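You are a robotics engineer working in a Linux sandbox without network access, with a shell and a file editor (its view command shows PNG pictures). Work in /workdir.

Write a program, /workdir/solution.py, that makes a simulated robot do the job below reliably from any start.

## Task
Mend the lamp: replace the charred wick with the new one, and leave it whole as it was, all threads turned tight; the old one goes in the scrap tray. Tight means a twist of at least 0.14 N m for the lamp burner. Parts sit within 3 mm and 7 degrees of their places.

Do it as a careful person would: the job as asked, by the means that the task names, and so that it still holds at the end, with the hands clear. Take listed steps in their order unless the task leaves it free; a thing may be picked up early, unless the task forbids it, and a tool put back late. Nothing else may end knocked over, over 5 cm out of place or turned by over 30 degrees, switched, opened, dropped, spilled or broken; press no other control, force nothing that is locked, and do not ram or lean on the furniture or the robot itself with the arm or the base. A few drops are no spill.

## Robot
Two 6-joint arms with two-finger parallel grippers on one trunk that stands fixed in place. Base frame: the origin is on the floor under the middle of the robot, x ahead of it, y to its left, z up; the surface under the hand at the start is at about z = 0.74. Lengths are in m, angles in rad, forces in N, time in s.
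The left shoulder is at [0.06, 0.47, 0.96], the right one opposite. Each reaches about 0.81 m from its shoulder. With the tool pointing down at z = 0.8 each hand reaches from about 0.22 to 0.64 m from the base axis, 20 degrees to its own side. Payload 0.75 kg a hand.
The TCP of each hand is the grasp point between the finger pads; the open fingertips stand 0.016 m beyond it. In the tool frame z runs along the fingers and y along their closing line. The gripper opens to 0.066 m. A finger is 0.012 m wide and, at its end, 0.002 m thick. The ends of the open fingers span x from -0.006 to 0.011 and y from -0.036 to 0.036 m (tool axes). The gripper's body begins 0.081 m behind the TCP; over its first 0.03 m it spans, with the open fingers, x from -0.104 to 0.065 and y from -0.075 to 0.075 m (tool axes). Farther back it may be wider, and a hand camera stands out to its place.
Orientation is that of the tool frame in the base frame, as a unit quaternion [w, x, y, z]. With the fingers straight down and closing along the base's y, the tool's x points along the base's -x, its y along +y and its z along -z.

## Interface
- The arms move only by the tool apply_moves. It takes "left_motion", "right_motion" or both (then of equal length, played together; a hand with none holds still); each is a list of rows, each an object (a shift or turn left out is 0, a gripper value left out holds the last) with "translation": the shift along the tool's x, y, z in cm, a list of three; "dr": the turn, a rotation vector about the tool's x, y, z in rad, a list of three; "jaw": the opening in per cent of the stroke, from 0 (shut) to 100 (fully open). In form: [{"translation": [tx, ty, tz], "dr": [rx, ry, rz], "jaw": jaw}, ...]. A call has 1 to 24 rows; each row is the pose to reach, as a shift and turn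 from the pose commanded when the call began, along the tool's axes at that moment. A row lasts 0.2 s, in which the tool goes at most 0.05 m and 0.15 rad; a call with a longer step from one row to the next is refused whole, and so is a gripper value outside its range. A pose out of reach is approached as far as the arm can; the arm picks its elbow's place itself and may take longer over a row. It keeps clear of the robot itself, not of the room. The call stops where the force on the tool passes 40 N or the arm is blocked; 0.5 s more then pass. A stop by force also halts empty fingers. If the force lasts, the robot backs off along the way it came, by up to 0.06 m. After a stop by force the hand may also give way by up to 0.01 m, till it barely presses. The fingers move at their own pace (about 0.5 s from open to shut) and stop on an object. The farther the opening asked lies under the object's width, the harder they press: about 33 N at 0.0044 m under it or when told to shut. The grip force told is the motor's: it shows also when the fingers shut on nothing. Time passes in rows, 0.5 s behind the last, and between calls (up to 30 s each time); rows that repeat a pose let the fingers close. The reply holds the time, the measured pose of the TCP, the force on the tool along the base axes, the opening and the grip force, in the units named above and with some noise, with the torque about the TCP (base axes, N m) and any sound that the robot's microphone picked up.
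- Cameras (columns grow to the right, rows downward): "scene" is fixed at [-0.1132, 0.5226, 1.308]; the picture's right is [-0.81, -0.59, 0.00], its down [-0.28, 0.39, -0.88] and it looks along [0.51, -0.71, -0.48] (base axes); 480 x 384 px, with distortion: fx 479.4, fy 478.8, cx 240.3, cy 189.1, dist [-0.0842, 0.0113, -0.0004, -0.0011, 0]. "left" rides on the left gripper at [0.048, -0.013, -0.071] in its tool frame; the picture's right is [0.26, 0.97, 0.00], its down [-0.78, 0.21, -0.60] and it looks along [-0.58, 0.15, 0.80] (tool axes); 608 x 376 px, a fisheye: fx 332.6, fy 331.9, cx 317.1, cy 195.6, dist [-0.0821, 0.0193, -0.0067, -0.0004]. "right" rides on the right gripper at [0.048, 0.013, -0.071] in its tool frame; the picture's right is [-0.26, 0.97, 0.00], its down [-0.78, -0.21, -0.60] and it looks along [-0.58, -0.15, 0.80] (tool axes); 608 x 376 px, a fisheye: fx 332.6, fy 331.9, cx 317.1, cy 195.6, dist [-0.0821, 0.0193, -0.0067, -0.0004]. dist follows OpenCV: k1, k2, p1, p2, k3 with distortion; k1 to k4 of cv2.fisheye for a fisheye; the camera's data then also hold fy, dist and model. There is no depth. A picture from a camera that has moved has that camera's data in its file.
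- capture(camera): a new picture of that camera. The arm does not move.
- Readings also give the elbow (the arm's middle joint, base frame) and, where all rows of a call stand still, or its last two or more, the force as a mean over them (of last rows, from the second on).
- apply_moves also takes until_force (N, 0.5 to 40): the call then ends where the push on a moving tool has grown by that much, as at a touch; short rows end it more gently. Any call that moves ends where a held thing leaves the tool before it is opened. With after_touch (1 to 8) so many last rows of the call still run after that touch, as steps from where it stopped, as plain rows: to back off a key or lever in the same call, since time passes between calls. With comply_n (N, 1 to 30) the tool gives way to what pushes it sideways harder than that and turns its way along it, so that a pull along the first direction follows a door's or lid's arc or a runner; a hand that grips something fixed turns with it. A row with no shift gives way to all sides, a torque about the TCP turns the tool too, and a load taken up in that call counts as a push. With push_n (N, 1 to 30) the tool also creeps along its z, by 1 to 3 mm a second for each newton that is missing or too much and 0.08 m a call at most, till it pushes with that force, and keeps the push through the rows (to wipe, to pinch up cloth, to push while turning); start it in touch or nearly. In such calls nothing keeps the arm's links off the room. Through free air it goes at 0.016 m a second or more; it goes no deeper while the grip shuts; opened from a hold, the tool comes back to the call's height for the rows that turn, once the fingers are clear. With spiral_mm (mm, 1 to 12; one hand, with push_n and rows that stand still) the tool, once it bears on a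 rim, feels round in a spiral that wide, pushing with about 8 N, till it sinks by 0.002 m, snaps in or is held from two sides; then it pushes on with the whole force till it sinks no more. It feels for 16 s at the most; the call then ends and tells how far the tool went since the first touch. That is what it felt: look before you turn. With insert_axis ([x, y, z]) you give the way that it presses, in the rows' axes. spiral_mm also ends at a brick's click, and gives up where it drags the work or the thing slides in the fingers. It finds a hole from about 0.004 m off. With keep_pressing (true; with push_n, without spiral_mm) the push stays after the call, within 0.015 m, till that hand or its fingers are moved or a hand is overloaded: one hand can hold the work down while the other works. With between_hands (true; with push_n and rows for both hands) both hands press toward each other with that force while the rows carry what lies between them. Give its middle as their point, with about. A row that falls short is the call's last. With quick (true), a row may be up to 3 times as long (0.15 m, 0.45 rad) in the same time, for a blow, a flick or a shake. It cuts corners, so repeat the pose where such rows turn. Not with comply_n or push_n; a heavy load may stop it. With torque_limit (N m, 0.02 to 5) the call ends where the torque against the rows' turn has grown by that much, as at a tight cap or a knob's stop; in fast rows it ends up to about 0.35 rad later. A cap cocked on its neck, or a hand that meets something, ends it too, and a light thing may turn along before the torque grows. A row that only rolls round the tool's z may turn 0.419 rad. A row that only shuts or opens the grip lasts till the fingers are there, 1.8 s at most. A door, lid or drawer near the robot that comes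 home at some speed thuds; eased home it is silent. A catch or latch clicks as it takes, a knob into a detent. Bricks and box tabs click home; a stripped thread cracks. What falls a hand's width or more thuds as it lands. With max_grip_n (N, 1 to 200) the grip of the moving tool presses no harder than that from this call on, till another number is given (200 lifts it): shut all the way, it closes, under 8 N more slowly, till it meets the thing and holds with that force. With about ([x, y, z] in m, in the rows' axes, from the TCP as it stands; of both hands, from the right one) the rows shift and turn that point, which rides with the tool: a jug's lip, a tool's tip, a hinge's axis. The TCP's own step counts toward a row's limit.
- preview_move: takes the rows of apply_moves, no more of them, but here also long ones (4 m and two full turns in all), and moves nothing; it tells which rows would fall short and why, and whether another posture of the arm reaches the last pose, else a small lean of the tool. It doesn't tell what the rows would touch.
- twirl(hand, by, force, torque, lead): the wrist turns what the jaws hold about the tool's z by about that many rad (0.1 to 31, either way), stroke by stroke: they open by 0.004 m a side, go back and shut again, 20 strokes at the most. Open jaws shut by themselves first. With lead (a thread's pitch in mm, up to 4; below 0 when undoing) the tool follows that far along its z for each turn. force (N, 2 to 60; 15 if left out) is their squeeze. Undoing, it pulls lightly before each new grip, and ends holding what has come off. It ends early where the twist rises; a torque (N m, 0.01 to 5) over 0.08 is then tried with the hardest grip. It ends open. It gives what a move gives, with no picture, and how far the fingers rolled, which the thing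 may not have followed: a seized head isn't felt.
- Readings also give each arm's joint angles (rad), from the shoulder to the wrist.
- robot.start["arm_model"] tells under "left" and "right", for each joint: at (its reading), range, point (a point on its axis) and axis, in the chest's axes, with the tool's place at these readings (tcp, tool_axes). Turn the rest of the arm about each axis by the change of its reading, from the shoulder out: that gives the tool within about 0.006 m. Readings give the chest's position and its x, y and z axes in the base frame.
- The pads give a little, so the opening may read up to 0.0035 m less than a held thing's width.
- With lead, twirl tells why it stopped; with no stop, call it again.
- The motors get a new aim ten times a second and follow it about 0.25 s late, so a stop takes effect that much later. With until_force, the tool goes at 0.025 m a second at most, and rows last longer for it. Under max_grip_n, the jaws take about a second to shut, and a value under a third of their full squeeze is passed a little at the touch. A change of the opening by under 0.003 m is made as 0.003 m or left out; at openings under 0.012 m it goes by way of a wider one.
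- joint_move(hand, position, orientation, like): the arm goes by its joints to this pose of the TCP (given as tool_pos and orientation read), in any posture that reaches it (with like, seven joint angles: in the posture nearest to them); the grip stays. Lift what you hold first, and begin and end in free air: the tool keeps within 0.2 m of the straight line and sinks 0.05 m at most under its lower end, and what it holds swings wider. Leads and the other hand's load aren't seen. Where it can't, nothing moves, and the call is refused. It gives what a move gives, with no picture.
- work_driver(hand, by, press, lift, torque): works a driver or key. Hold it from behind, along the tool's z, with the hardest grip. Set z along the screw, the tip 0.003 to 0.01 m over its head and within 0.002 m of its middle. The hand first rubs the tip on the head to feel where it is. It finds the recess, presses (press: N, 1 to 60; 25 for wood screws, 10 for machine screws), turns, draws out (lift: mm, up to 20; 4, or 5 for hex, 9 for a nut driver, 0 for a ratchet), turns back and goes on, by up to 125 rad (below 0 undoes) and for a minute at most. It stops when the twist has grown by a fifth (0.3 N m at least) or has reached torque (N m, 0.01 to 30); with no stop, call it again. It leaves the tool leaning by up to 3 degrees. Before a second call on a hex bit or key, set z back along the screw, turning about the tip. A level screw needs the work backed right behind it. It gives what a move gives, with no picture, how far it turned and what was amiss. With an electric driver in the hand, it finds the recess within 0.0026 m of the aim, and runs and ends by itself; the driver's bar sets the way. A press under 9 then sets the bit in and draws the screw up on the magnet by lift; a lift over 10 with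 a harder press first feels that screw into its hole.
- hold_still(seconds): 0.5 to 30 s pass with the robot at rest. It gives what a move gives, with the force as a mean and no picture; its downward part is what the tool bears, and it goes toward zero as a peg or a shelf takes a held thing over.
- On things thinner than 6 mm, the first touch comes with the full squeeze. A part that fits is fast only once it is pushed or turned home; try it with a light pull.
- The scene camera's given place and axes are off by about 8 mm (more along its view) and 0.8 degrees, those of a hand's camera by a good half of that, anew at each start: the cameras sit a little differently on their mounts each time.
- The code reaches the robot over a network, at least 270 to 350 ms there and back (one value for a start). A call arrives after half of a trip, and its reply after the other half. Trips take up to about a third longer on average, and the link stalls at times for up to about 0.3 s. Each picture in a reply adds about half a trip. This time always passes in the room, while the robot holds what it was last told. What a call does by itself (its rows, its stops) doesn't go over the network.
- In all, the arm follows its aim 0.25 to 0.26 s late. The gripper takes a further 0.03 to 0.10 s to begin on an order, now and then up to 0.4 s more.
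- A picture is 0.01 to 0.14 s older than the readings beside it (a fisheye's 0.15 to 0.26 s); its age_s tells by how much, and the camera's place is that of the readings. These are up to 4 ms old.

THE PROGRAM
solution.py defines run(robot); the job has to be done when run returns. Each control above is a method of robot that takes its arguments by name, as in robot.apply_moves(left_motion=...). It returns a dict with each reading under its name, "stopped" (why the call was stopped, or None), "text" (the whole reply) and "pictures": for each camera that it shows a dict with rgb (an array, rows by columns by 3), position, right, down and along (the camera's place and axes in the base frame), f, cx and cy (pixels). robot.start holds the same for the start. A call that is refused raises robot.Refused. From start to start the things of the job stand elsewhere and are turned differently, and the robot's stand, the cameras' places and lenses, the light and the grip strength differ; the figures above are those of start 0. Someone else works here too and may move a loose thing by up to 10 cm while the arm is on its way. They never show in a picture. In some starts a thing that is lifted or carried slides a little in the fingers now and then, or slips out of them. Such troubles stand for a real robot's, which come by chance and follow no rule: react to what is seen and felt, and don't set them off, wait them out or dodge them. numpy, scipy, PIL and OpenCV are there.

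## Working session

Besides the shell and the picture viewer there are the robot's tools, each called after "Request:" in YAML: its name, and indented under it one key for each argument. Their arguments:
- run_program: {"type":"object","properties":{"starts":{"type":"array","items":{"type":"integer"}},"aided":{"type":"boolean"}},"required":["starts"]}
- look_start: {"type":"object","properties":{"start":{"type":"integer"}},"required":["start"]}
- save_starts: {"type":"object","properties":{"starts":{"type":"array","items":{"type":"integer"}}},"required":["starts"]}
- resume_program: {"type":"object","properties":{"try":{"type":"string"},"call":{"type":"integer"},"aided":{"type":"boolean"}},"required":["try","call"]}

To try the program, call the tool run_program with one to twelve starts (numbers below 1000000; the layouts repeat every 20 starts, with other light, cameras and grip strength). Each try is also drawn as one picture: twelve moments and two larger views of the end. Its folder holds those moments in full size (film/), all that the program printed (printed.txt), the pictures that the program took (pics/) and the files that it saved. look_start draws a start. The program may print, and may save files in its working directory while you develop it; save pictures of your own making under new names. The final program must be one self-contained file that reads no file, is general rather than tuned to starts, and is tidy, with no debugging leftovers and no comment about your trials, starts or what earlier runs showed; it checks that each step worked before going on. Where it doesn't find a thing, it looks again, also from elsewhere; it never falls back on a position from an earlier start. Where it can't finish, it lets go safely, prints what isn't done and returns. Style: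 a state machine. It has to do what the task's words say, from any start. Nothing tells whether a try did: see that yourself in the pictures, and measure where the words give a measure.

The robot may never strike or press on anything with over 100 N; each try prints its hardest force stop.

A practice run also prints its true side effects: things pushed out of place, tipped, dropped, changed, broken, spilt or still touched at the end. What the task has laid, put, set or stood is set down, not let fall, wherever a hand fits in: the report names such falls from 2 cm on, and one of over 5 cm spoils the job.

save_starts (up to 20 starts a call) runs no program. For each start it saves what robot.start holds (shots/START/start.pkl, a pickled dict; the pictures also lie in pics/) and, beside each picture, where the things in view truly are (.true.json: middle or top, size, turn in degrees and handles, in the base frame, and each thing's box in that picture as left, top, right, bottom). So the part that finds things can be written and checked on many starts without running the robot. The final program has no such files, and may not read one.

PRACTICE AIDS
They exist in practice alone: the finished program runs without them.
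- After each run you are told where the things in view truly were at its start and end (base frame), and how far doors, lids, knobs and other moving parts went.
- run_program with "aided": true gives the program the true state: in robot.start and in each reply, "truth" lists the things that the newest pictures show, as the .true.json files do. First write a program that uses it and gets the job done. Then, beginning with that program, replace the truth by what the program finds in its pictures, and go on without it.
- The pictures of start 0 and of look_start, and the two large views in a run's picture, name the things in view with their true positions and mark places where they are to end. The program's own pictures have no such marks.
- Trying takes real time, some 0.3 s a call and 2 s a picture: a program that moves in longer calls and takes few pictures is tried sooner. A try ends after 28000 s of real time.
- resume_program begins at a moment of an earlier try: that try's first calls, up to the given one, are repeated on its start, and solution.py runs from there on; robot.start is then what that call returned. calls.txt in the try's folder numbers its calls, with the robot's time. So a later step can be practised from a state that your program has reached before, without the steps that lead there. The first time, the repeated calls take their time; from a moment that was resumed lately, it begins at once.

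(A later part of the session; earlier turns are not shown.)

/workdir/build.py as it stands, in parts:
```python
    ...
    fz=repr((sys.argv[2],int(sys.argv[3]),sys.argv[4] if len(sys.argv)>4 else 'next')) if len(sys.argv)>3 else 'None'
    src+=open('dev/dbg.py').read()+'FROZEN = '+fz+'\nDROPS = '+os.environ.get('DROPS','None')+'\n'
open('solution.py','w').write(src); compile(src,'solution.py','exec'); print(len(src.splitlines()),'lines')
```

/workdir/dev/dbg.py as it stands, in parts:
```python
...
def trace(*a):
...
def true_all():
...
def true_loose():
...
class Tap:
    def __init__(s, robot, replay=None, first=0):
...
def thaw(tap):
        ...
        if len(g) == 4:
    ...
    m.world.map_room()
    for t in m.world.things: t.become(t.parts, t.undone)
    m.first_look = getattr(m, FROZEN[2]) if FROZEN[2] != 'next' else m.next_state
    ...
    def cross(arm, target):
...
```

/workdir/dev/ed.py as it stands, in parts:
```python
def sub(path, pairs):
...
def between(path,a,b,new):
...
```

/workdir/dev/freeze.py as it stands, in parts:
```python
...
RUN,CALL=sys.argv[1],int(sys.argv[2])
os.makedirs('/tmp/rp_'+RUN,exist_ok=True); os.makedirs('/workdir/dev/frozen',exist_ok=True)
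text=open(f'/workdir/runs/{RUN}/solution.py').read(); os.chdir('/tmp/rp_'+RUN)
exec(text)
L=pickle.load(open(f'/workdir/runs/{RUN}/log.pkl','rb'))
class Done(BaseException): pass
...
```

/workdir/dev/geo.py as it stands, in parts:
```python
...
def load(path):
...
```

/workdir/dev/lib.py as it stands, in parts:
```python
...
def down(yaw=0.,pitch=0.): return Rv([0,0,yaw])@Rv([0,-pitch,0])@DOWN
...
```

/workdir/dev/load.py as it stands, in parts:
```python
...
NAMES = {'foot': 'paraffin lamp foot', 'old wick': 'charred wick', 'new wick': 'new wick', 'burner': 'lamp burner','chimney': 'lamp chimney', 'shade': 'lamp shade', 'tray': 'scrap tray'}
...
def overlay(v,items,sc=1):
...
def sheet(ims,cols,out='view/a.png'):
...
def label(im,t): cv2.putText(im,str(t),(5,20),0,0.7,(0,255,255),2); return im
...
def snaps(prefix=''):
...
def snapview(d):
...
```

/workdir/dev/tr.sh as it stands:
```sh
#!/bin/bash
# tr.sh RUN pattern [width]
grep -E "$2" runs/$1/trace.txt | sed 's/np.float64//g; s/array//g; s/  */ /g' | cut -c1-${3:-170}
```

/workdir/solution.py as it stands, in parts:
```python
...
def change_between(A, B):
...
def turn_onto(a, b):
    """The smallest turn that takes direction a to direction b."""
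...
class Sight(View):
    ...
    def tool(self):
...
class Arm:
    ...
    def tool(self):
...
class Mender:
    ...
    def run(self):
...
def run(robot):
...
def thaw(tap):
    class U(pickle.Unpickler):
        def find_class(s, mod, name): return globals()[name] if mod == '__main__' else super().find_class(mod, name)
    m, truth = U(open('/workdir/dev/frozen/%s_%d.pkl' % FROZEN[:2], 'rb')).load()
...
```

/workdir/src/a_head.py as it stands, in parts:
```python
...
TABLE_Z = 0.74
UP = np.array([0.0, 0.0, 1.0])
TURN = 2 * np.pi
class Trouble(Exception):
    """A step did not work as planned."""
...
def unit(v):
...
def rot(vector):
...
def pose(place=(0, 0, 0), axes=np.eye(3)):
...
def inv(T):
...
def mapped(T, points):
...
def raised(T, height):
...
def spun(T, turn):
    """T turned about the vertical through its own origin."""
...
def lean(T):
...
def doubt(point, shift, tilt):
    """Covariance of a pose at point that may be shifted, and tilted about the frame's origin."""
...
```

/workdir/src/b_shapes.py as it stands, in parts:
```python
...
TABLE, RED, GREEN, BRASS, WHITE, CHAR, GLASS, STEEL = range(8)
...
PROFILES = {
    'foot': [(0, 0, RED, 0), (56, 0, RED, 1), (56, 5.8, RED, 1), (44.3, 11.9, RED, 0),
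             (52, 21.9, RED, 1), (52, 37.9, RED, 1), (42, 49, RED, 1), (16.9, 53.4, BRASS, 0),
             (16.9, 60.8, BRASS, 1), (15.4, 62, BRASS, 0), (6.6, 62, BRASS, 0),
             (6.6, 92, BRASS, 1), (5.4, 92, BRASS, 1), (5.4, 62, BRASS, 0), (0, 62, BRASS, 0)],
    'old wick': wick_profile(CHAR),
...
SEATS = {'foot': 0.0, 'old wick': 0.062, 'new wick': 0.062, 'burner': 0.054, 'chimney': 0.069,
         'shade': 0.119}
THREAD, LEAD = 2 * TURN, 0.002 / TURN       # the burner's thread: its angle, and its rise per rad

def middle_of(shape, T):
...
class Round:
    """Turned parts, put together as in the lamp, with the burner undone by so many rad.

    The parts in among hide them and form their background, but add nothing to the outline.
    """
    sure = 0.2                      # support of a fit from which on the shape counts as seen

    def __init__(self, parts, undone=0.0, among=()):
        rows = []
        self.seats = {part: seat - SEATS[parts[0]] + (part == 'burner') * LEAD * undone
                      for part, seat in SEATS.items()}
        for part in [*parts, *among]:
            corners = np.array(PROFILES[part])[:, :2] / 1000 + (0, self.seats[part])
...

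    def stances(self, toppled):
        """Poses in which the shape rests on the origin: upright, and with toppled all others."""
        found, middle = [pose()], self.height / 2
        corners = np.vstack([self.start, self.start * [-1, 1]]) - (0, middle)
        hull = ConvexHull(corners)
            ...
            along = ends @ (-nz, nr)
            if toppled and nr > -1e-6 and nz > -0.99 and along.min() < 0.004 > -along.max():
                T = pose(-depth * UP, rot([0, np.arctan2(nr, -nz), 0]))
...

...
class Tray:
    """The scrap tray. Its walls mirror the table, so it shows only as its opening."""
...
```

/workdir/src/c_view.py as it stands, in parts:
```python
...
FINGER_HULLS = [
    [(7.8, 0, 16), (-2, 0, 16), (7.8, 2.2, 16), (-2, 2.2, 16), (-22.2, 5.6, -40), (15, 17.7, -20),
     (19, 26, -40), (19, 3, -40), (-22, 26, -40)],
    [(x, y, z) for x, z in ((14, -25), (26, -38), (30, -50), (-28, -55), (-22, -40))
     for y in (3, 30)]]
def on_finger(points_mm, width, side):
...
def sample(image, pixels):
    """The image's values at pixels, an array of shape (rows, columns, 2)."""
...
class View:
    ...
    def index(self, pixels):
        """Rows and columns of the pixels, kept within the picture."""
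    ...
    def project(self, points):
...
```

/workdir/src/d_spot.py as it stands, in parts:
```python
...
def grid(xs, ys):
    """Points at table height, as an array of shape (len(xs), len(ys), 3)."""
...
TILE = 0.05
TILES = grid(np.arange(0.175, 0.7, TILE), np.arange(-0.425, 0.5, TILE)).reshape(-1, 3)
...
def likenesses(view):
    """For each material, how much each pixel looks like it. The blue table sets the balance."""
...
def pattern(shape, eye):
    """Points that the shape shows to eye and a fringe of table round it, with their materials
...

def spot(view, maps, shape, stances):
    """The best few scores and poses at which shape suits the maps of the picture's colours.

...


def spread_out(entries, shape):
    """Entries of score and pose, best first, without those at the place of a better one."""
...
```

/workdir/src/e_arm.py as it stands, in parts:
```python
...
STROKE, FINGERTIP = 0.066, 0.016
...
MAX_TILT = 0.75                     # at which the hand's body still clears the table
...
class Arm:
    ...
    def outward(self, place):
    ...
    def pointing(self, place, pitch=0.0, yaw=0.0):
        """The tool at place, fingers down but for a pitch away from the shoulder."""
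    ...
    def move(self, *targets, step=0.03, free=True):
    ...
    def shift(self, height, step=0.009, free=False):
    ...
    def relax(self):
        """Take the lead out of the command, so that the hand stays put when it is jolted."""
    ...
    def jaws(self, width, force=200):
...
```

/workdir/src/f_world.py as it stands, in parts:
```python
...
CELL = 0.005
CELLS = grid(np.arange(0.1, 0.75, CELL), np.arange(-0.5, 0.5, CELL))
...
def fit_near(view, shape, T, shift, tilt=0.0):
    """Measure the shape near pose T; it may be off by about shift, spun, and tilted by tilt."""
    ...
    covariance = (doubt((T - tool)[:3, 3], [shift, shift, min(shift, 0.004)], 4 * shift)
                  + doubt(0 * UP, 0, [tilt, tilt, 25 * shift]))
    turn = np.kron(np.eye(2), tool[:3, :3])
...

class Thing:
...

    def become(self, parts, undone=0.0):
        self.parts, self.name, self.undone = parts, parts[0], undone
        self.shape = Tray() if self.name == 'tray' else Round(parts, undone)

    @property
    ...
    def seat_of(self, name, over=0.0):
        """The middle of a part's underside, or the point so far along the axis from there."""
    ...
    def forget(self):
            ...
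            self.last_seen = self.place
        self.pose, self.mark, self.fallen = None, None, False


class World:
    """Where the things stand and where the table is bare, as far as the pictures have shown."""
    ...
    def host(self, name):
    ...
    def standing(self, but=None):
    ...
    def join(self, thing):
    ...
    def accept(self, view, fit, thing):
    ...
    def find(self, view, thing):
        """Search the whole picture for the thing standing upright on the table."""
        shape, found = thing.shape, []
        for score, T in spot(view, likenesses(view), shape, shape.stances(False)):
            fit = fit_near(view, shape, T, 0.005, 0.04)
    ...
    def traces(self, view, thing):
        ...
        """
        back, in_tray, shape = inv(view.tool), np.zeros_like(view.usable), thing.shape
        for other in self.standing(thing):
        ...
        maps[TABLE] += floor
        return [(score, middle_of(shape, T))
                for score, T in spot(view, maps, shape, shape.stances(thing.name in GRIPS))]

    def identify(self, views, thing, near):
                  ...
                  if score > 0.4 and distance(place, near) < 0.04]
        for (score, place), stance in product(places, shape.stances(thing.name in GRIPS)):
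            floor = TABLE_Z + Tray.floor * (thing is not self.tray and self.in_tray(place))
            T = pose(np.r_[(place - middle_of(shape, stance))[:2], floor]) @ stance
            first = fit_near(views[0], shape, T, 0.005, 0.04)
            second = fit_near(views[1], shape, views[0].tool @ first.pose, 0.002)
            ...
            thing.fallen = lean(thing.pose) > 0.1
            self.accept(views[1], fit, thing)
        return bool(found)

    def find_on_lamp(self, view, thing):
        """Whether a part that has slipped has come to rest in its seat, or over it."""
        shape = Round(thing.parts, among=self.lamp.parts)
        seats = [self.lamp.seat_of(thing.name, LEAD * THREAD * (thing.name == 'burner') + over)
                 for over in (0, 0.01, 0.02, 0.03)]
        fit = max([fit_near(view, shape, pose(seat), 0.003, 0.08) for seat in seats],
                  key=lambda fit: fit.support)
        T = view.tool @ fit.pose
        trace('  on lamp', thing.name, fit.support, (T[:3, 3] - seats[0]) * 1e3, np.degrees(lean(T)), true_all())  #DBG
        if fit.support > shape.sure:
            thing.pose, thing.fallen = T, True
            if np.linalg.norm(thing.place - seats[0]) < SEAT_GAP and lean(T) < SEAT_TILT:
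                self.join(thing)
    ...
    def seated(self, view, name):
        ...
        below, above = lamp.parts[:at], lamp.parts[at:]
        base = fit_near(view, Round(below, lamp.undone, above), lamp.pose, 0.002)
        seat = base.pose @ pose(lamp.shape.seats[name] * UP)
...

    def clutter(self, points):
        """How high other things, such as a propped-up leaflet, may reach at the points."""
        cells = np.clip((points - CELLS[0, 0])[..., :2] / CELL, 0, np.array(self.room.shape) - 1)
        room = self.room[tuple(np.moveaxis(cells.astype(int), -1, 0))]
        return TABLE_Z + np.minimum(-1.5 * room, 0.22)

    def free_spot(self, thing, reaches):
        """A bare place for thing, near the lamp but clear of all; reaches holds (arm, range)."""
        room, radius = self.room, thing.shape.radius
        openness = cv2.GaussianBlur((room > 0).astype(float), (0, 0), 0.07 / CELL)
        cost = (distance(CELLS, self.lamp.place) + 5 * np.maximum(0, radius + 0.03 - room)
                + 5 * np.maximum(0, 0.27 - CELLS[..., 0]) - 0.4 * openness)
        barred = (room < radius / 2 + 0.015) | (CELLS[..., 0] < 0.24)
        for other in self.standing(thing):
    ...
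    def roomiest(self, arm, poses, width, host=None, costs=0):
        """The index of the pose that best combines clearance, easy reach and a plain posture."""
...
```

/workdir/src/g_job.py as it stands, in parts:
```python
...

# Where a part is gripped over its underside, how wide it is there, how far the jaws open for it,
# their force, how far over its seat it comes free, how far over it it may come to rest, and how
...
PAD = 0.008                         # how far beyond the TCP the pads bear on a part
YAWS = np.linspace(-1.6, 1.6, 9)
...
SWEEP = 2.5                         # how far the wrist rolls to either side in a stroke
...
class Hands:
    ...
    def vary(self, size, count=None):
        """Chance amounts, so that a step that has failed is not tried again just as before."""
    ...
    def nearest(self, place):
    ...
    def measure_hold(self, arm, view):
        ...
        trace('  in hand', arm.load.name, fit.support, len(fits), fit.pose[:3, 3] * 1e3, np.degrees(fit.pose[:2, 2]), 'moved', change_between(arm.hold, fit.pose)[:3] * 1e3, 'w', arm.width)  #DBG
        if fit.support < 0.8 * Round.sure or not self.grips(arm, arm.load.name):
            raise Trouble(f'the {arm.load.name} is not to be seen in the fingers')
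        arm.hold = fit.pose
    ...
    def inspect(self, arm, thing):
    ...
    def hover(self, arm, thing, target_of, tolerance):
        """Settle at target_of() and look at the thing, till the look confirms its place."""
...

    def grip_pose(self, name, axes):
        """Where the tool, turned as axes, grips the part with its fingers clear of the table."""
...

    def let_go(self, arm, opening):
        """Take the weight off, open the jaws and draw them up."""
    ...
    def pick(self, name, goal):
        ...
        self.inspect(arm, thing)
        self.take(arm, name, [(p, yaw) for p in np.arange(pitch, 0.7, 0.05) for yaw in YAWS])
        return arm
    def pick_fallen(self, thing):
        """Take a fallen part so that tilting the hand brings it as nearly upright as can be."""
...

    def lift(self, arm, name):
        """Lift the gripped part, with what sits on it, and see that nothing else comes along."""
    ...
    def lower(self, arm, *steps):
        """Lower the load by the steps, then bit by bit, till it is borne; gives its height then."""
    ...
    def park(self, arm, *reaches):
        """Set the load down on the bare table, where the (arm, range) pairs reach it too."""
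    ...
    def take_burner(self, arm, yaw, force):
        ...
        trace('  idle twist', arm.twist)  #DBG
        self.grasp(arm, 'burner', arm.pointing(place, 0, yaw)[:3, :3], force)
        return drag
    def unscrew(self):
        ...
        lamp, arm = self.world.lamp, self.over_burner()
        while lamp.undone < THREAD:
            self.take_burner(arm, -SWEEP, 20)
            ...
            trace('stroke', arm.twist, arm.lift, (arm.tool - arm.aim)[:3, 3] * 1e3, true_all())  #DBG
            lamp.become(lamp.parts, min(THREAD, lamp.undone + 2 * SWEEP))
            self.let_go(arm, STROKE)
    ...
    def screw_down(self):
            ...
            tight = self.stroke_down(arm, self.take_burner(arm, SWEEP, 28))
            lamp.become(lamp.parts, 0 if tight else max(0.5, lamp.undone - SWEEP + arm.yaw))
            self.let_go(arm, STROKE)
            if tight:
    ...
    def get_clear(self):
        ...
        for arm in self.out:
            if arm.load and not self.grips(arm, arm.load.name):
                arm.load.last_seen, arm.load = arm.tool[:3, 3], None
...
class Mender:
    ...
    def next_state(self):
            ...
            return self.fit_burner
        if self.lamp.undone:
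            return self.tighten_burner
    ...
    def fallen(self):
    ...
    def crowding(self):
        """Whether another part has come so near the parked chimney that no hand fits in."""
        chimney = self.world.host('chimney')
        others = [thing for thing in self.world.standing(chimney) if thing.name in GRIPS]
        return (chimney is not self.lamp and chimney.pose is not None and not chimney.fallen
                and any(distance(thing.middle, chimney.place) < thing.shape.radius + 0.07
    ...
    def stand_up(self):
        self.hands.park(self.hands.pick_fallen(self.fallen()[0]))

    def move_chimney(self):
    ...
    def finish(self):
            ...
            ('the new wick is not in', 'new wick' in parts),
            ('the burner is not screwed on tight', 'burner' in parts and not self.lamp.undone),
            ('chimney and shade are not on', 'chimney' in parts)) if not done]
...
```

View /workdir/view/a.png

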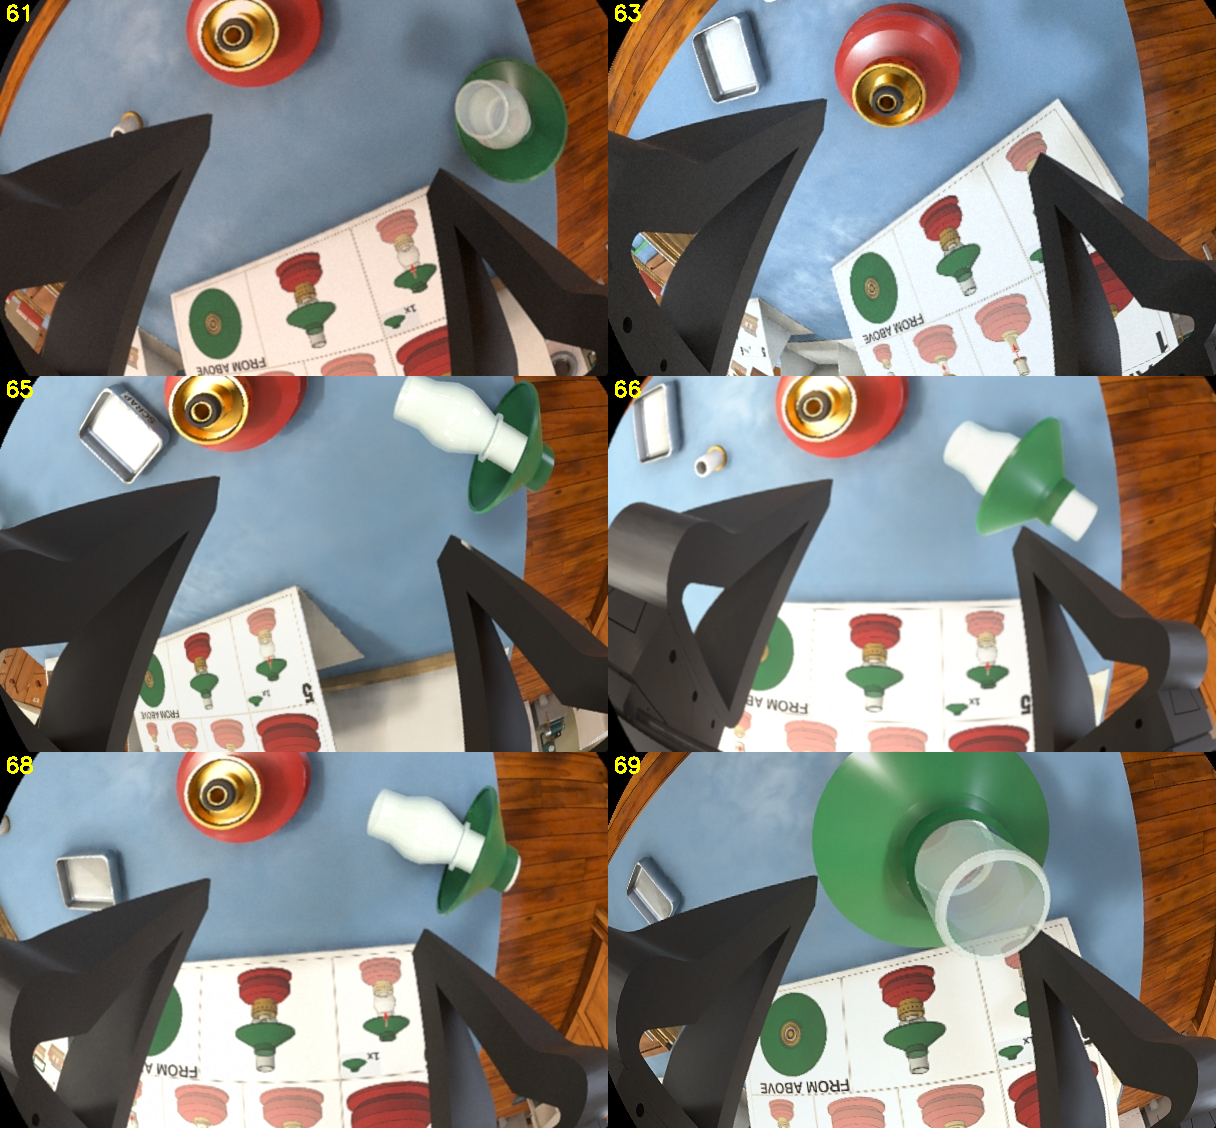

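```bash
cd /workdir && cp -r src dev/src_v5 && python3 - <<'E'
exec(open('dev/ed.py').read())
sub('src/b_shapes.py',[
("THREAD, LEAD = 2 * TURN, 0.002 / TURN       # the burner's thread: its angle, and its rise per rad","THREAD, LEAD = 0.004, 0.002 / TURN  # the burner's thread: its length, and its rise per rad"),
('''    """Turned parts, put together as in the lamp, with the burner undone by so many rad.
''','''    """Turned parts, put together as in the lamp but for a rise of the burner or the shade.
'''),
("""    def __init__(self, parts, undone=0.0, among=()):
        rows = []
        self.seats = {part: seat - SEATS[parts[0]] + (part == 'burner') * LEAD * undone
                      for part, seat in SEATS.items()}
""","""    def __init__(self, parts, rise=0.0, among=()):
        seats = {part: seat + rise * (part in ('burner', 'shade')) for part, seat in SEATS.items()}
        self.seats, rows = {part: seat - seats[parts[0]] for part, seat in seats.items()}, []
"""),
('''    def stances(self, toppled):
        """Poses in which the shape rests on the origin: upright, and with toppled all others."""
        found, middle = [pose()], self.height / 2
''','''    def toppled(self):
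        """Poses other than upright in which the shape can rest on the origin."""
        found, middle = [], self.height / 2
'''),
("            if toppled and nr > -1e-6","            if nr > -1e-6"),
("""    sure = 0.2                      # support of a fit from which on the shape counts as seen
""","""    sure = 0.2                      # support of a fit from which on the shape counts as seen
    upright = [pose()]
"""),
("""
    def stances(self, toppled):
        return [spun(pose(), turn) for turn in np.arange(8) * np.pi / 8]
""","""    upright = [spun(pose(), turn) for turn in np.arange(8) * np.pi / 8]
"""),
])
between('src/d_spot.py',"def spot(view","def spread_out",'''def spot(view, maps, stances):
    """The best few scores and poses at which a thing suits the maps of the picture's colours.

    Each stance (a shape, and its pose on the origin) is tried on each tile that is not bare.
    """
    back, eye, found = inv(view.tool), mapped(view.tool, view.mount[:3, 3]), []
    whole = stances[0][0]
    count = 12 if whole.radius < 0.03 else 7
    offsets = TILE * ((np.arange(count) + 0.5) / count - 0.5)
    shifts = grid(offsets, offsets).reshape(-1, 3) * [1, 1, 0]
    for centre in TILES[np.linalg.norm(TILES - eye, axis=1) < 0.6]:
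        j, i = view.index(view.project(mapped(back, centre + shifts + whole.height / 2 * UP)))
        if not view.usable[j, i][maps[TABLE, j, i] < 0.6].any():
            continue
        for shape, stance in stances:
            T = pose(centre) @ stance
            points, materials, groups = pattern(shape, mapped(inv(T), eye))
            j, i = view.index(view.project(mapped(back, mapped(T, points) + shifts[:, None])))
            shares = maps[materials, j, i] @ groups / groups.sum(0)
            scores = np.exp(np.average(np.log(shares + 0.02), 1, np.sqrt(groups.sum(0))))
            found.append((scores.max(), pose(shifts[scores.argmax()]) @ T))
    return spread_out(found, whole)[:3]


''')
sub('src/f_world.py',[
("+ doubt(0 * UP, 0, [tilt, tilt, 25 * shift]))","+ doubt(T[:3, 3] - middle_of(shape, T), 0, [tilt, tilt, 25 * shift]))"),
("""    def become(self, parts, undone=0.0):
        self.parts, self.name, self.undone = parts, parts[0], undone
        self.shape = Tray() if self.name == 'tray' else Round(parts, undone)
""","""    def become(self, parts, rise=0.0):
        \"\"\"The rise is how far the burner is up its thread, or the shade up the chimney's neck.\"\"\"
        self.parts, self.name, self.rise = parts, parts[0], rise
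        if self.name == 'chimney' and rise:
            self.shape = Round(['chimney'], rise, ['shade'])        # the shade hangs askew
        else:
            self.shape = Tray() if self.name == 'tray' else Round(parts, rise)

    def stances(self, fallen):
        \"\"\"Shapes and poses in which it may rest on the origin; with fallen, also toppled.\"\"\"
        found = [(self.shape, T) for T in self.shape.upright]
        if fallen and self.name not in ('foot', 'tray'):
            lying = Round(self.parts[:1], 0.02 * (self.name == 'chimney'), self.parts[1:])
            found += [(lying, T) for T in lying.toppled()]
        return found
"""),
("""        self.pose, self.mark, self.fallen = None, None, False
""","""        self.pose, self.mark, self.fallen = None, None, False
        if self.name == 'chimney':
            self.become(self.parts)
"""),
("spot(view, likenesses(view), shape, shape.stances(False))","spot(view, likenesses(view), thing.stances(False))"),
("back, in_tray, shape = inv(view.tool), np.zeros_like(view.usable), thing.shape","back, in_tray = inv(view.tool), np.zeros_like(view.usable)"),
("""        return [(score, middle_of(shape, T))
                for score, T in spot(view, maps, shape, shape.stances(thing.name in GRIPS))]
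""","""        return [(score, middle_of(thing.shape, T))
                for score, T in spot(view, maps, thing.stances(True))]
"""),
("        shape, found = thing.shape, []\n        places","        found = []\n        places"),
("for (score, place), stance in product(places, shape.stances(thing.name in GRIPS)):","for (score, place), (shape, stance) in product(places, thing.stances(True)):"),
("first = fit_near(views[0], shape, T, 0.005, 0.04)","first = fit_near(views[0], shape, T, 0.005, 0.05)"),
("""            self.accept(views[1], fit, thing)
        return bool(found)
""","""            self.accept(views[1], fit, thing)
            if thing.fallen and thing.name == 'chimney':
                self.measure_slide(views, thing)
        return bool(found)

    def measure_slide(self, views, thing):
        \"\"\"Find how far the shade has slid up the neck of the fallen chimney.\"\"\"
        found = []
        for view, rise in product(views, (0.0, 0.01, 0.02, 0.03)):
            seat = thing.pose @ pose((SEATS['shade'] - SEATS['chimney'] + rise) * UP)
            fit = fit_near(view, Round(['shade'], rise, ['chimney']), seat, 0.004, 0.08)
            found.append((fit.support, rise + (inv(seat) @ view.tool @ fit.pose)[2, 3]))
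        trace('  slide', np.array(found).T * 100, true_loose())  #DBG
        thing.become(thing.parts, np.clip(max(found)[1], 0.001, 0.04))
"""),
("LEAD * THREAD * (thing.name == 'burner') + over)","THREAD * (thing.name == 'burner') + over)"),
("Round(below, lamp.undone, above)","Round(below, lamp.rise, above)"),
("""    def clutter(self, points):
        \"\"\"How high other things, such as a propped-up leaflet, may reach at the points.\"\"\"
        cells = np.clip((points - CELLS[0, 0])[..., :2] / CELL, 0, np.array(self.room.shape) - 1)
        room = self.room[tuple(np.moveaxis(cells.astype(int), -1, 0))]
        return TABLE_Z + np.minimum(-1.5 * room, 0.22)
""","""    def room_at(self, points):
        cells = np.clip((points - CELLS[0, 0])[..., :2] / CELL, 0, np.array(self.room.shape) - 1)
        return self.room[tuple(np.moveaxis(cells.astype(int), -1, 0))]

    def clutter(self, points):
        \"\"\"How high other things, such as a propped-up leaflet, may reach at the points.\"\"\"
        return TABLE_Z + np.minimum(-1.5 * self.room_at(points), 0.22)
"""),
("""        \"\"\"A bare place for thing, near the lamp but clear of all; reaches holds (arm, range).\"\"\"
        room, radius = self.room, thing.shape.radius
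""","""        \"\"\"A bare place for thing near the lamp, clear of all, and not toward the table's edge.

        reaches holds pairs of an arm and how far from its shoulder the place may be.
        \"\"\"
        room, radius = self.room, thing.shape.radius
        beyond = self.room_at(self.lamp.place + 0.24 * unit(CELLS - self.lamp.place))
"""),
("+ 5 * np.maximum(0, 0.27 - CELLS[..., 0]) - 0.4 * openness)","+ 5 * np.maximum(0, 0.27 - CELLS[..., 0]) - 0.4 * openness\n                + 2 * np.maximum(0, 0.04 - beyond))"),
])
between('src/g_job.py',"# Where a part is gripped over","PAD = ",'''# A grip: its part, its height over the part's underside, the width there, how far the jaws open
# for it, and their force. For a part that is carried: how far over its seat it comes free, how
# far over it it may come to rest, and how far aside the hand has to stand to see past it.
Grip = namedtuple('Grip', 'part height width opening force entry slack aside', defaults=[0] * 3)
GRIPS = {'chimney': Grip('chimney', 0.108, 0.0342, STROKE, 20, 0.018, 0.005, 0.13),
         'burner': Grip('burner', 0.020, 0.052, STROKE, 26, 0.028, 0.007, 0.04),
         'old wick': Grip('old wick', 0.018, 0.021, 0.044, 20, 0.030, 0.004, 0.04),
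         'new wick': Grip('new wick', 0.018, 0.021, 0.044, 20, 0.030, 0.004, 0.04)}
CHIMNEY_BASE = Grip('chimney', 0.011, 0.044, STROKE, 20)
SHADE_NECK = Grip('shade', 0.037, 0.0418, STROKE, 20)
''')
between('src/g_job.py',"    def grip_pose(","    def let_go(",'''    def grip_pose(self, grip, axes):
        """Where the tool, turned as axes, takes the grip with its fingers clear of the table."""
        place = self.world.host(grip.part).seat_of(grip.part, grip.height)
        T = pose(place - PAD * axes[:, 2], axes)
        tips = mapped(T, on_finger(FINGER_HULLS[0], 0, 1))
        return raised(T, max(0, TABLE_Z + 0.003 - tips[:, 2].min()))

    def grasp(self, arm, grip, axes):
        """From above the part, close the jaws on it with the tool turned as axes."""
        thing = self.world.host(grip.part)
        rise = FINGERTIP + (0.028 if thing.fallen else Round([grip.part]).height - grip.height)
        self.hover(arm, thing, lambda: raised(self.grip_pose(grip, axes), rise),
                   0.002 if thing.fallen else 0.0007)
        arm.shift(-rise, free=True)
        if arm.sag > 0.005:
            raise Trouble(f'the fingers came down on something at the {grip.part}')
        off = (arm.tool - self.grip_pose(grip, axes))[:3, 3] * 1e3  #DBG
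        arm.relax()
        arm.jaws(0, grip.force)
        arm.goal = arm.q
        trace('closed', grip.part, arm.width, off, (arm.tool - self.grip_pose(grip, axes))[:3, 3] * 1e3, 'lift', arm.lift, true_all())  #DBG
        if not self.grips(arm, grip):
            raise Trouble(f'the fingers missed the {grip.part}')

    def grips(self, arm, grip=None):
        """Whether the jaws are as far apart as suits the grip, or their load."""
        return abs(arm.width - (grip or GRIPS[arm.load.name]).width + 0.002) < 0.003

''')
between('src/g_job.py',"        self.take(arm, name, [(p, yaw)","    def lift(",'''        self.take(arm, grip, list(product(np.arange(pitch, 0.7, 0.05), YAWS)))
        self.lift(arm, name)
        return arm

    def take_fallen(self, thing, grip, least, most):
        """Grip a fallen part, the hand slanting against its axis by least to most if it can."""
        arm = self.nearest(thing.place)
        arm.jaws(STROKE)
        self.inspect(arm, thing)
        arm.jaws(grip.opening)
        tilt, axis = lean(thing.pose), thing.pose[:3, 2]
        out = arm.outward(thing.seat_of(grip.part, grip.height))
        heading = np.arctan2(np.cross(out, axis)[2], out @ axis)
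        ways = [(1, heading), (-1, heading - np.pi * np.sign(heading))]
        if np.sin(tilt) < 0.15:
            ways = list(product((1, -1), YAWS))
        turns, slants = zip(*[((pitch, yaw), abs(tilt + sense * pitch))
                              for sense, yaw in ways if abs(yaw) < 2.4
                              for pitch in np.linspace(-MAX_TILT, MAX_TILT, 21)])
        self.take(arm, grip, turns, 3 * np.abs(slants - np.clip(slants, least, most)))
        return arm

    def take(self, arm, grip, turns, costs=0):
        """Take the grip with the best of these pairs of pitch and yaw."""
        thing = self.world.host(grip.part)
        place = thing.seat_of(grip.part, grip.height)
        poses = [self.grip_pose(grip, arm.pointing(place, *turn)[:3, :3]) for turn in turns]
        costs = costs + self.vary(0.3, len(poses))
        best = self.world.roomiest(arm, poses, grip.opening, thing, costs)
        trace('pick', grip.part, arm.name, 'pitch, yaw', np.array(turns[best]), 'of', np.array(turns[0]))  #DBG
        self.grasp(arm, grip, poses[best][:3, :3])

    def stand_up(self, thing):
        """Take a fallen part, and set it down as nearly upright as the hand can tilt it."""
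        arm = self.take_fallen(thing, GRIPS[thing.name], 0, MAX_TILT)
        self.lift(arm, thing.name)
        self.park(arm)

    def tip_up(self, thing):
        """Roll the fallen chimney over its edge toward upright; lifted, it would lose its shade.

        With its base in the air, it is only rolled over the shade's rim till the base is down.
        """
        if lean(thing.pose) > np.pi / 2:
            arm = self.take_fallen(thing, CHIMNEY_BASE, 1.55, 1.75)
            edge, turn, slide = 'shade', lean(thing.pose) - 1.15, 0
        else:
            arm = self.take_fallen(thing, SHADE_NECK, 0.5, 0.65)
            edge, turn, slide = 'chimney', lean(thing.pose), thing.rise
        axis = unit(np.cross(thing.pose[:3, 2], UP))
        pivot = (thing.seat_of(edge)
                 + PROFILES[edge][1][0] / 1000 * np.cross(thing.pose[:3, 2], axis))
        start, arm.hold = pose(-pivot) @ arm.aim, inv(arm.tool) @ thing.pose
        thing.forget()
        arm.load, thing.last_seen = thing, pivot
        arm.move(*[pose(pivot + 0.003 * UP, rot(angle * axis)) @ start
                   for angle in np.linspace(0, turn, 14)], free=False)
        trace('tipped', true_loose())  #DBG
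        self.lower(arm, *[0.005] * int(slide / 0.005))
        arm.load = None
        self.let_go(arm, STROKE)

''')
sub('src/g_job.py',[
("not self.grips(arm, arm.load.name):\n            raise","not self.grips(arm):\n            raise"),
("if arm.load and not self.grips(arm, arm.load.name):","if arm.load and not self.grips(arm):"),
("self.grasp(arm, 'burner', arm.pointing(place, 0, yaw)[:3, :3], force)","self.grasp(arm, GRIPS['burner']._replace(force=force), arm.pointing(place, 0, yaw)[:3, :3])"),
("while lamp.undone < THREAD:","while lamp.rise < THREAD:"),
("min(THREAD, lamp.undone + 2 * SWEEP))","min(THREAD, lamp.rise + 2 * SWEEP * LEAD))"),
("            lamp.become(lamp.parts, 0 if tight else max(0.5, lamp.undone - SWEEP + arm.yaw))\n","            rise = max(LEAD / 2, lamp.rise - LEAD * (SWEEP - arm.yaw))\n            lamp.become(lamp.parts, 0 if tight else rise)\n"),
("        if self.lamp.undone:","        if self.lamp.rise:"),
("'burner' in parts and not self.lamp.undone","'burner' in parts and not self.lamp.rise"),
("""        self.hands.park(self.hands.pick_fallen(self.fallen()[0]))
""","""        thing = self.fallen()[0]
        if thing.rise:
            self.hands.tip_up(thing)
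        else:
            self.hands.stand_up(thing)
"""),
("""        \"\"\"Whether another part has come so near the parked chimney that no hand fits in.\"\"\"
        chimney = self.world.host('chimney')
        others = [thing for thing in self.world.standing(chimney) if thing.name in GRIPS]
""","""        \"\"\"Whether the chimney stands so near the lamp or a part that no hand fits in.\"\"\"
        chimney = self.world.host('chimney')
        others = [thing for thing in self.world.standing(chimney) if thing is not self.world.tray]
"""),
])
sub('dev/dbg.py',[("for t in m.world.things: t.become(t.parts, t.undone)","for t in m.world.things: t.become(t.parts, t.rise if hasattr(t, 'rise') else t.undone * LEAD)")])
E
grep -n "undone" src/*.py; sed -n 35,41p runs/025_start65/calls.txt; tail -7 runs/025_start65/trace.txt | cut -c1-100; python3 dev/freeze.py 025_start65 36; python3 build.py dev 025_start65 36 recover
```

```text
src/g_job.py:672:        undone = [text for text, done in (
src/g_job.py:677:        print('Not done: ' + '; '.join(undone) + '.' if undone else 'The lamp is mended.')
35 78.4 s apply_moves
36 82.3 s hold_still
37 83.8 s apply_moves
38 84.2 s capture
39 84.7 s capture
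29 66 closed chimney 0.034 [ 0.18 -0.14  2.75] [ 0.36 -0.14  2.51] lift 0.7 foot [460.  70. 740.] y-
31 69 lifted chimney foot [460.  70. 740.] y-90.0 t0 | old [0. 0. 0.] t0 | bur [0. 0. 0.] t0 y-90.0 
32 69   in hand chimney 0.402 1 [ 15.43  -0.52 117.16] [-8.19  0.23] moved [-1.09 -0.49 -0.11] w 0.0
32 69 put down chimney [0.54 0.22 0.74] yaw 0.0
35 78 DROPPED ['chimney', 0, 0.5, 0, 0, 1] [0.49 0.14 0.95]
39 84 LANDED foot [460.  70. 740.] t0 | old wick [460.  70. 802.] t0 | new wick [ 465. -255.  740.] 
39 84 END foot [460.  70. 740.] y-90.0 t0 | old [0. 0. 0.] t0 | bur [0. 0. 0.] t0 y-90.0 foot [460. 
[82.3, 36, 0] [(['foot', 'old wick', 'burner'], False), (['new wick'], False), (['tray'], False), (['chimney', 'shade'], True)] ['chimney', None]
1965 lines
```

Request:
resume_program:
  try: "025_start65"
  call: 36
  aided: true

```text
start 65: the program ran to its end; ended at 893 s after 452 calls; force stops 0; side effects: none; picture: runs/026_start65/film.png
truly, at the start (base frame, m): new wick middle [0.465, -0.255, 0.756], turned -116.0 degrees; lamp chimney middle [0.46, 0.07, 0.872], turned -90.0 degrees; lamp shade middle [0.46, 0.07, 0.88], turned -90.0 degrees; lamp burner middle [0.46, 0.07, 0.81], turned -90.0 degrees; lamp scrap top [0.439, -0.054, 0.744], turned -166.0 degrees; paraffin lamp foot middle [0.46, 0.07, 0.786], turned -90.0 degrees; scrap tray middle [0.439, -0.054, 0.751], turned -166.0 degrees; mould side middle [0.49, -0.418, 0.773], turned 180.0 degrees
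truly, at the end (base frame, m): lamp chimney middle [0.46, 0.071, 0.872], turned -102.0 degrees; lamp shade middle [0.46, 0.071, 0.88], turned -96.0 degrees; lamp burner middle [0.46, 0.071, 0.81], turned 177.0 degrees; charred wick middle [0.442, -0.054, 0.76], turned -122.0 degrees; lamp scrap top [0.439, -0.055, 0.744], turned -166.0 degrees; mould side middle [0.49, -0.418, 0.773], turned 180.0 degrees; mould side middle [0.49, -0.462, 0.773], turned 180.0 degrees; long divider middle [0.49, -0.509, 0.77], turned 0.0 degrees; clamping frame middle [0.402, -0.68, 0.757], turned -90.0 degrees; paraffin lamp foot middle [0.46, 0.071, 0.786], turned -90.0 degrees
The lamp is mended.
```

```bash
cd /workdir && cat > dev/rec.sh <<'E'
#!/bin/bash
# rec.sh RUN [n] : recovery story
bash dev/tr.sh $1 'STATE|hint|stance|seen. *. chim|not seen|TROUBLE|pick|put down|slide|tipped|closed|on lamp|DROPPED|hover miss|lower' 330 | awk '!/stance/ || ($(NF-5)+$(NF-4)>0.55)' | sed -E 's/foot \[[^|]*\| //; s/(old|new) wick \[[^|]*\|//g; s/old \[.*//; s/burner \[[^|]*\|//; s/\| tray.*//' | cut -c1-200 | head -${2:-50}
E
bash dev/rec.sh 026_start65 52
```

```text
36 82 STATE recover
39 86 STATE search
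43 92 hint chimney 0.572 [553.57 239.29] [551. 234.]
43 92 hint chimney 0.497 [539.29 225. ] [551. 234.]
43 92 hint chimney 0.493 [510.71 217.86] [551. 234.]
46 100 hint chimney 0.557 [546.43 239.29] [551. 234.]
46 100 hint chimney 0.541 [560.71 203.57] [551. 234.]
46 100 hint chimney 0.53 [539.29 217.86] [551. 234.]
49 108 hint chimney 0.629 [553.57 239.29] [551. 234.]
49 108 hint chimney 0.624 [567.86 225. ] [551. 234.]
49 108 hint chimney 0.54 [546.43 217.86] [551. 234.]
52 116 hint chimney 0.8 [560.71 232.14] [551. 234.]
58 133 stance chimney 62 0.697 0.247 0.308 [553.57 232.14] [551. 234.]
58 133 seen l chimney 0.308 moved [-6.12 11.25] res [0. 0. 0.] [27.29 42.31] err [-1.39 7.68] mark None
58 133 slide [[ 2.33 1.91 32.31 32.06 31.94 44.19 47.53 48.17]
58 133 STATE stand_up
62 149 seen l chimney 0.226 moved [-1.84 -3.57] res [0. 0. 0.] [28.23 42.12] err [-2.2 3.9] mark None
63 151 pick shade left pitch, yaw [ 0.45 -1.8 ] of [-0.75 1.34]
67 159 seen l chimney 0.228 moved [-3.09 2.63] res [0. 0. 0.] [30.47 40.8 ] err [-2.82 5.08] mark None
67 159 hover miss [-1.36 -1.38 6.08] [ 0.15 -0.18 -0.07]
70 164 closed shade 0.042 [-1.76 -1.23 5.87] [-2.16 -0.94 4.33] lift 0.8 
72 172 tipped    chimney [503. 174. 739.] t3 | shade [504. 177. 808.] t2 
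73 173 lower 5.0 height -8.435 off [-0.09 -0.83 2.37] lift 2.3 
74 174 lower 5.0 height -13.459 off [ 0.05 -1.47 2.38] lift 3.0 
75 176 lower 5.0 height -18.014 off [ 0.5 -1.87 2.84] lift 2.5 
76 177 lower 5.0 height -23.669 off [ 0.19 -1.91 2.14] lift 2.3 
77 178 lower 5.0 height -24.933 off [ 0.95 -2.46 5.94] lift 6.2 
78 180 lower 3.0 height -24.991 off [ 1.26 -3.03 8.94] lift 7.2 
81 183 STATE search
85 192 hint chimney 0.84 [503.57 175. ] [503. 172.]
91 208 seen l chimney 0.351 moved [-2.18 2.02] res [-0.24 -0.52 -0.55] [0.21 0.09] err [-1.6 5.02] mark 3
91 208 STATE move_chimney
95 226 seen l chimney 0.405 moved [ 0.63 -1.39] res [ 0.19 -0.13 -0.26] [-0.04 0.11] err [-0.97 3.63] mark 3
95 226 pick chimney left pitch, yaw [0. 0.] of [ 0. -1.6]
103 237 seen l chimney 0.402 moved [-0.11 0.31] res [ 0.1 0.03 -0.21] [0.01 0.05] err [-1.08 3.94] mark 3
103 237 hover miss [-0.55 -0.13 2.18] [-0.1 0.08 0.16]
106 243 closed chimney 0.034 [ 0.07 -0.9 1.44] [-0.3 -0.48 0.5 ] lift 0.4 
108 245 put down chimney [0.54 0.22 0.74] yaw 0.0
112 252 lower 5.0 height 1.094 off [-0.13 0.22 -0.82] lift 2.3 
113 253 lower 3.0 height -0.955 off [-0.43 0.27 0.14] lift 3.3 
114 254 lower 3.0 height -0.894 off [-0.89 0.55 3.17] lift 5.0 
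118 258 seen l chimney 0.448 moved [-0.35 0.75] res [ 0.07 0. -0.36] [-0.05 -0.03] err [-1.56 4.38] mark 4
118 258 STATE take_off_burner
133 282 hover miss [ 1.15 -0.64 0.78] [-0.11 0.06 0.04]
136 285 hover miss [ 0.59 0.1 -0.03] [ 0.13 0.25 -0.09]
139 291 closed burner 0.05 [-0.12 0.99 0.26] [-1.09 0.42 -1.06] lift 0.4 
148 308 hover miss [-0.47 -0.7 0.99] [-0.07 0.07 0.09]
151 313 closed burner 0.051 [-0.19 -0.89 0.86] [0.67 0.69 1.26] lift -0.6 
160 330 hover miss [ 0.51 -0.05 -0.26] [-0.09 -0.01 -0.04]
163 335 closed burner 0.051 [-0.02 0.28 0.42] [0.44 0.6 0.11] lift 0.0 
178 361 hover miss [0.37 0.16 0.35] [-0.34 0.01 -0.2 ]
181 367 closed burner 0.05 [ 0.81 -0.02 0.71] [ 0.66 0.44 -2.93] lift 0.1 
```

```bash
cd /workdir && cat > dev/rp2.py <<'E'
# rp2.py RUN CALL : replay a run with its own source; collects (call, view, shape, guess, fit) of every fit_near in FITS
import sys,pickle,os
def replay(RUN,CALL):
    os.makedirs('/tmp/rp_'+RUN,exist_ok=True)
    text=open(f'/workdir/runs/{RUN}/solution.py').read(); here=os.getcwd(); os.chdir('/tmp/rp_'+RUN)
    G=sys.modules['__main__'].__dict__; exec(text,G)
    L=pickle.load(open(f'/workdir/runs/{RUN}/log.pkl','rb'))
    class Done(BaseException): pass
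    class R:
        class Refused(Exception): pass
        def __getattr__(s,n): raise Done()
    if G.get('FROZEN'): tap=G['Tap'](R(),L[:CALL+1],G['FROZEN'][1]); m=G['thaw'](tap)
    else: tap=G['Tap'](R(),L[:CALL+1]); m=G['Mender'](tap)
    out=[]; view0=m.hands.view
    def view(arm):
        v=view0(arm); out.append(dict(call=G['CLOCK'][1],picture=L[G['CLOCK'][1]][2]['pictures'][arm.name],mount=v.mount,width=v.width,tool=v.tool,usable=np.packbits(v.usable),truth=dict(G['TRUTH']),arm=arm.name,q=arm.q,load=arm.load and arm.load.name)); return v
    m.hands.view=view; G['rig'](m)
    try: m.run()
    except (Done,SystemExit): pass
    os.chdir(here); return out
import numpy as np
if __name__=='__main__':
    run_,call_=sys.argv[1],int(sys.argv[2]); o_=replay(run_,call_); pickle.dump(o_,open(f'/workdir/dev/snap/{run_}.pkl','wb')); print([d['call'] for d in o_])
E
cat >> dev/load.py <<'E'
def lying_truth(T):
    c,s=(np.array(T[NAMES[n]]['centre']) for n in ('chimney','shade')); t=np.radians(T[NAMES['chimney']]['tilt'])
    h=unit((s-c)*[1,1,0]); ax=h*np.sin(t)+UP*np.cos(t)
    return pose(c-0.063*ax,turn_onto(UP,ax)),np.linalg.norm(s-c)-0.008
def snapsight(d):
    v=snapview(d); v.tool=d['tool']; return v
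E
python3 dev/rp2.py 026_start65 67 && python3 - <<'E'
exec(open('/workdir/dev/load.py').read())
ims=[]
for d in list(snaps('026'))[-4:]:
    v=snapsight(d); T,rise=lying_truth(d['truth']); sh=Round(['chimney'],rise,['shade'])
    f=fit_near(v,sh,T,0.003,0.02); print(d['call'],rise,f.support,change_between(T,v.tool@f.pose)*1e3)
    im=overlay(v,[(sh,f.pose)],3); c=(v.project(middle_of(sh,f.pose))*3).astype(int); c=np.clip(c,[300,240],[1824-300,1128-240])
    ims.append(label(im[c[1]-240:c[1]+240,c[0]-300:c[0]+300].copy(),d['call']))
sheet(ims,2)
E
```

```text
[43, 46, 49, 52, 55, 58, 62, 67]
55 0.03163584236521278 0.25008699081094166 [-0.51  4.56 -2.34  9.75  1.43  7.44]
58 0.03163584236521278 0.28918204640649403 [-0.72  2.08 -1.91  2.98  4.74 37.89]
62 0.03163584236521278 0.24322097049166702 [-1.24  4.42 -1.42  1.86  5.47 -4.9 ]
67 0.03163584236521278 0.295128805916394 [-0.86  0.99 -1.05 -8.69  8.25 28.46]
```

View /workdir/view/a.png

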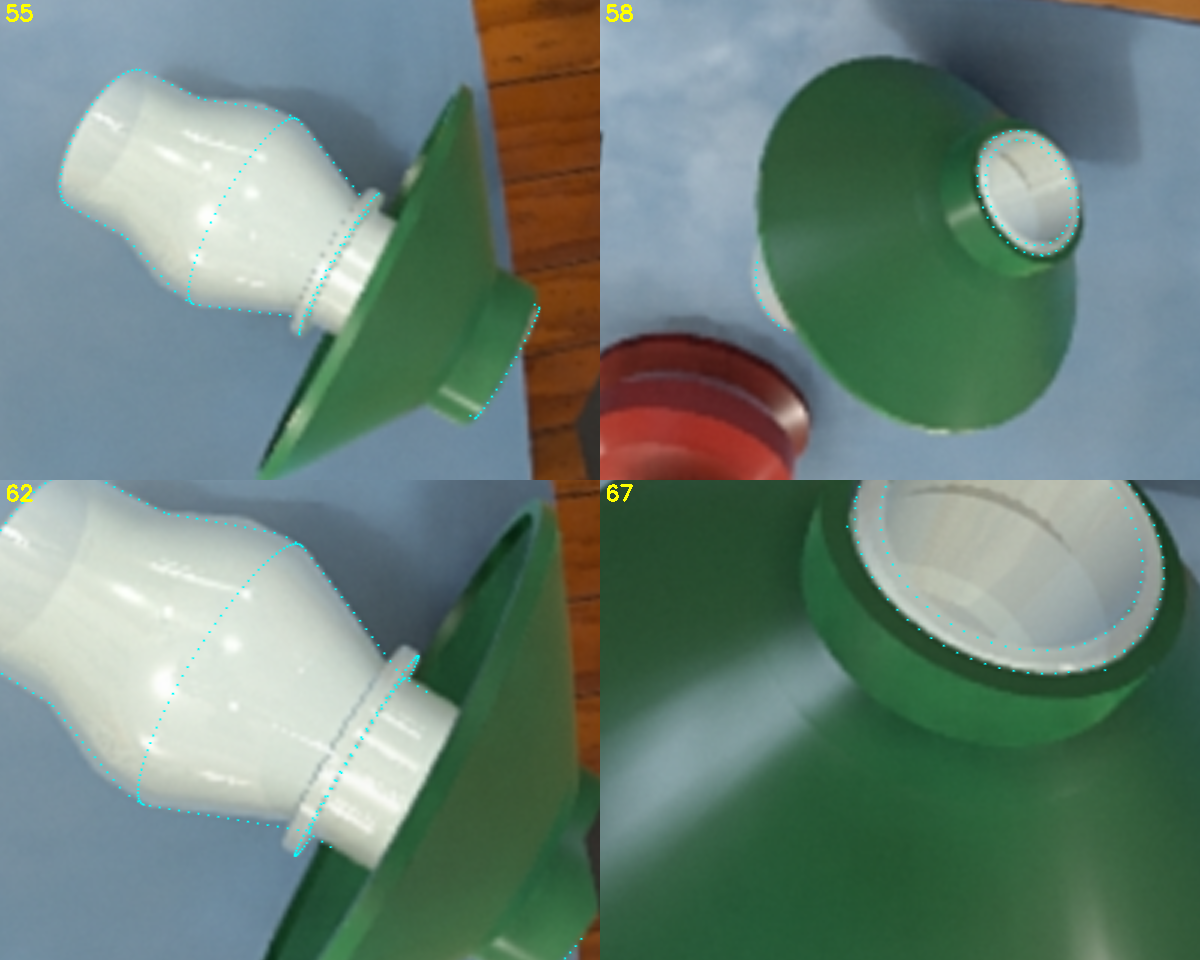

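```bash
cd /workdir && python3 - <<'E'
exec(open('/workdir/dev/load.py').read())
S=list(snaps('026'))
for d in (S[4],S[6]):
    v=snapsight(d); T,rise=lying_truth(d['truth']); sh=Round(['chimney'],rise,['shade'])
    f=fit_near(v,sh,T,0.003,0.02); P=f.pose; eye=mapped(inv(P),v.mount[:3,3]); b=np.arctan2(eye[1],eye[0]); off=np.hypot(*eye[:2])
    print(d['call'],eye)
    for side in (-1,1):
        out=[]
        for z in np.arange(2,80,2):
            rs=np.arange(14,33,0.1); a=b+side*np.arccos(rs/1e3/off)
            px=v.project(mapped(P,np.stack([rs/1e3*np.cos(a),rs/1e3*np.sin(a),0*a+z/1e3],1)))
            c=sample(v.image,px[None])[0][:,0]; g=-np.gradient(gaussian_filter1d(c,2)); out.append(rs[g.argmax()])
        print(' '.join('%d:%.1f'%(z,r) for z,r in zip(np.arange(2,80,2),out)))
E
```

```text
55 [-0.22 -0.14  0.11]
2:22.1 4:22.0 6:22.1 8:22.2 10:21.9 12:21.8 14:21.8 16:21.9 18:22.3 20:22.5 22:23.4 24:24.0 26:24.6 28:25.5 30:26.5 32:27.4 34:27.8 36:28.5 38:28.6 40:28.7 42:28.8 44:28.8 46:28.9 48:28.3 50:27.8 52:26.8 54:25.8 56:24.8 58:24.1 60:22.7 62:22.0 64:21.1 66:20.0 68:19.3 70:18.2 72:21.9 74:22.1 76:22.0 78:17.3
2:22.2 4:22.1 6:22.1 8:22.3 10:22.1 12:22.1 14:22.0 16:22.5 18:22.1 20:22.6 22:23.2 24:24.3 26:25.0 28:25.9 30:26.3 32:27.6 34:28.0 36:29.1 38:28.9 40:19.2 42:28.6 44:28.7 46:28.8 48:28.9 50:28.0 52:26.9 54:25.8 56:24.6 58:16.9 60:22.5 62:22.0 64:20.9 66:19.8 68:18.6 70:18.4 72:21.5 74:14.3 76:16.6 78:17.5
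62 [-0.16 -0.09  0.08]
2:21.8 4:21.9 6:22.1 8:22.1 10:22.0 12:21.8 14:21.9 16:22.1 18:22.3 20:22.8 22:23.7 24:24.7 26:25.1 28:26.0 30:26.7 32:27.7 34:28.3 36:28.8 38:28.7 40:28.6 42:28.9 44:28.8 46:28.6 48:28.4 50:27.6 52:26.7 54:25.7 56:24.7 58:23.8 60:22.9 62:22.0 64:21.0 66:20.3 68:19.1 70:18.2 72:22.3 74:22.6 76:17.7 78:17.6
2:22.3 4:22.0 6:22.3 8:22.0 10:22.3 12:22.1 14:22.2 16:22.2 18:22.0 20:22.7 22:23.3 24:24.1 26:24.9 28:25.9 30:26.6 32:27.6 34:28.2 36:28.5 38:28.7 40:19.6 42:28.6 44:28.5 46:28.5 48:28.5 50:27.3 52:26.6 54:18.6 56:24.3 58:17.0 60:22.5 62:21.6 64:20.4 66:19.5 68:18.7 70:17.5 72:14.4 74:21.7 76:17.4 78:16.9
```

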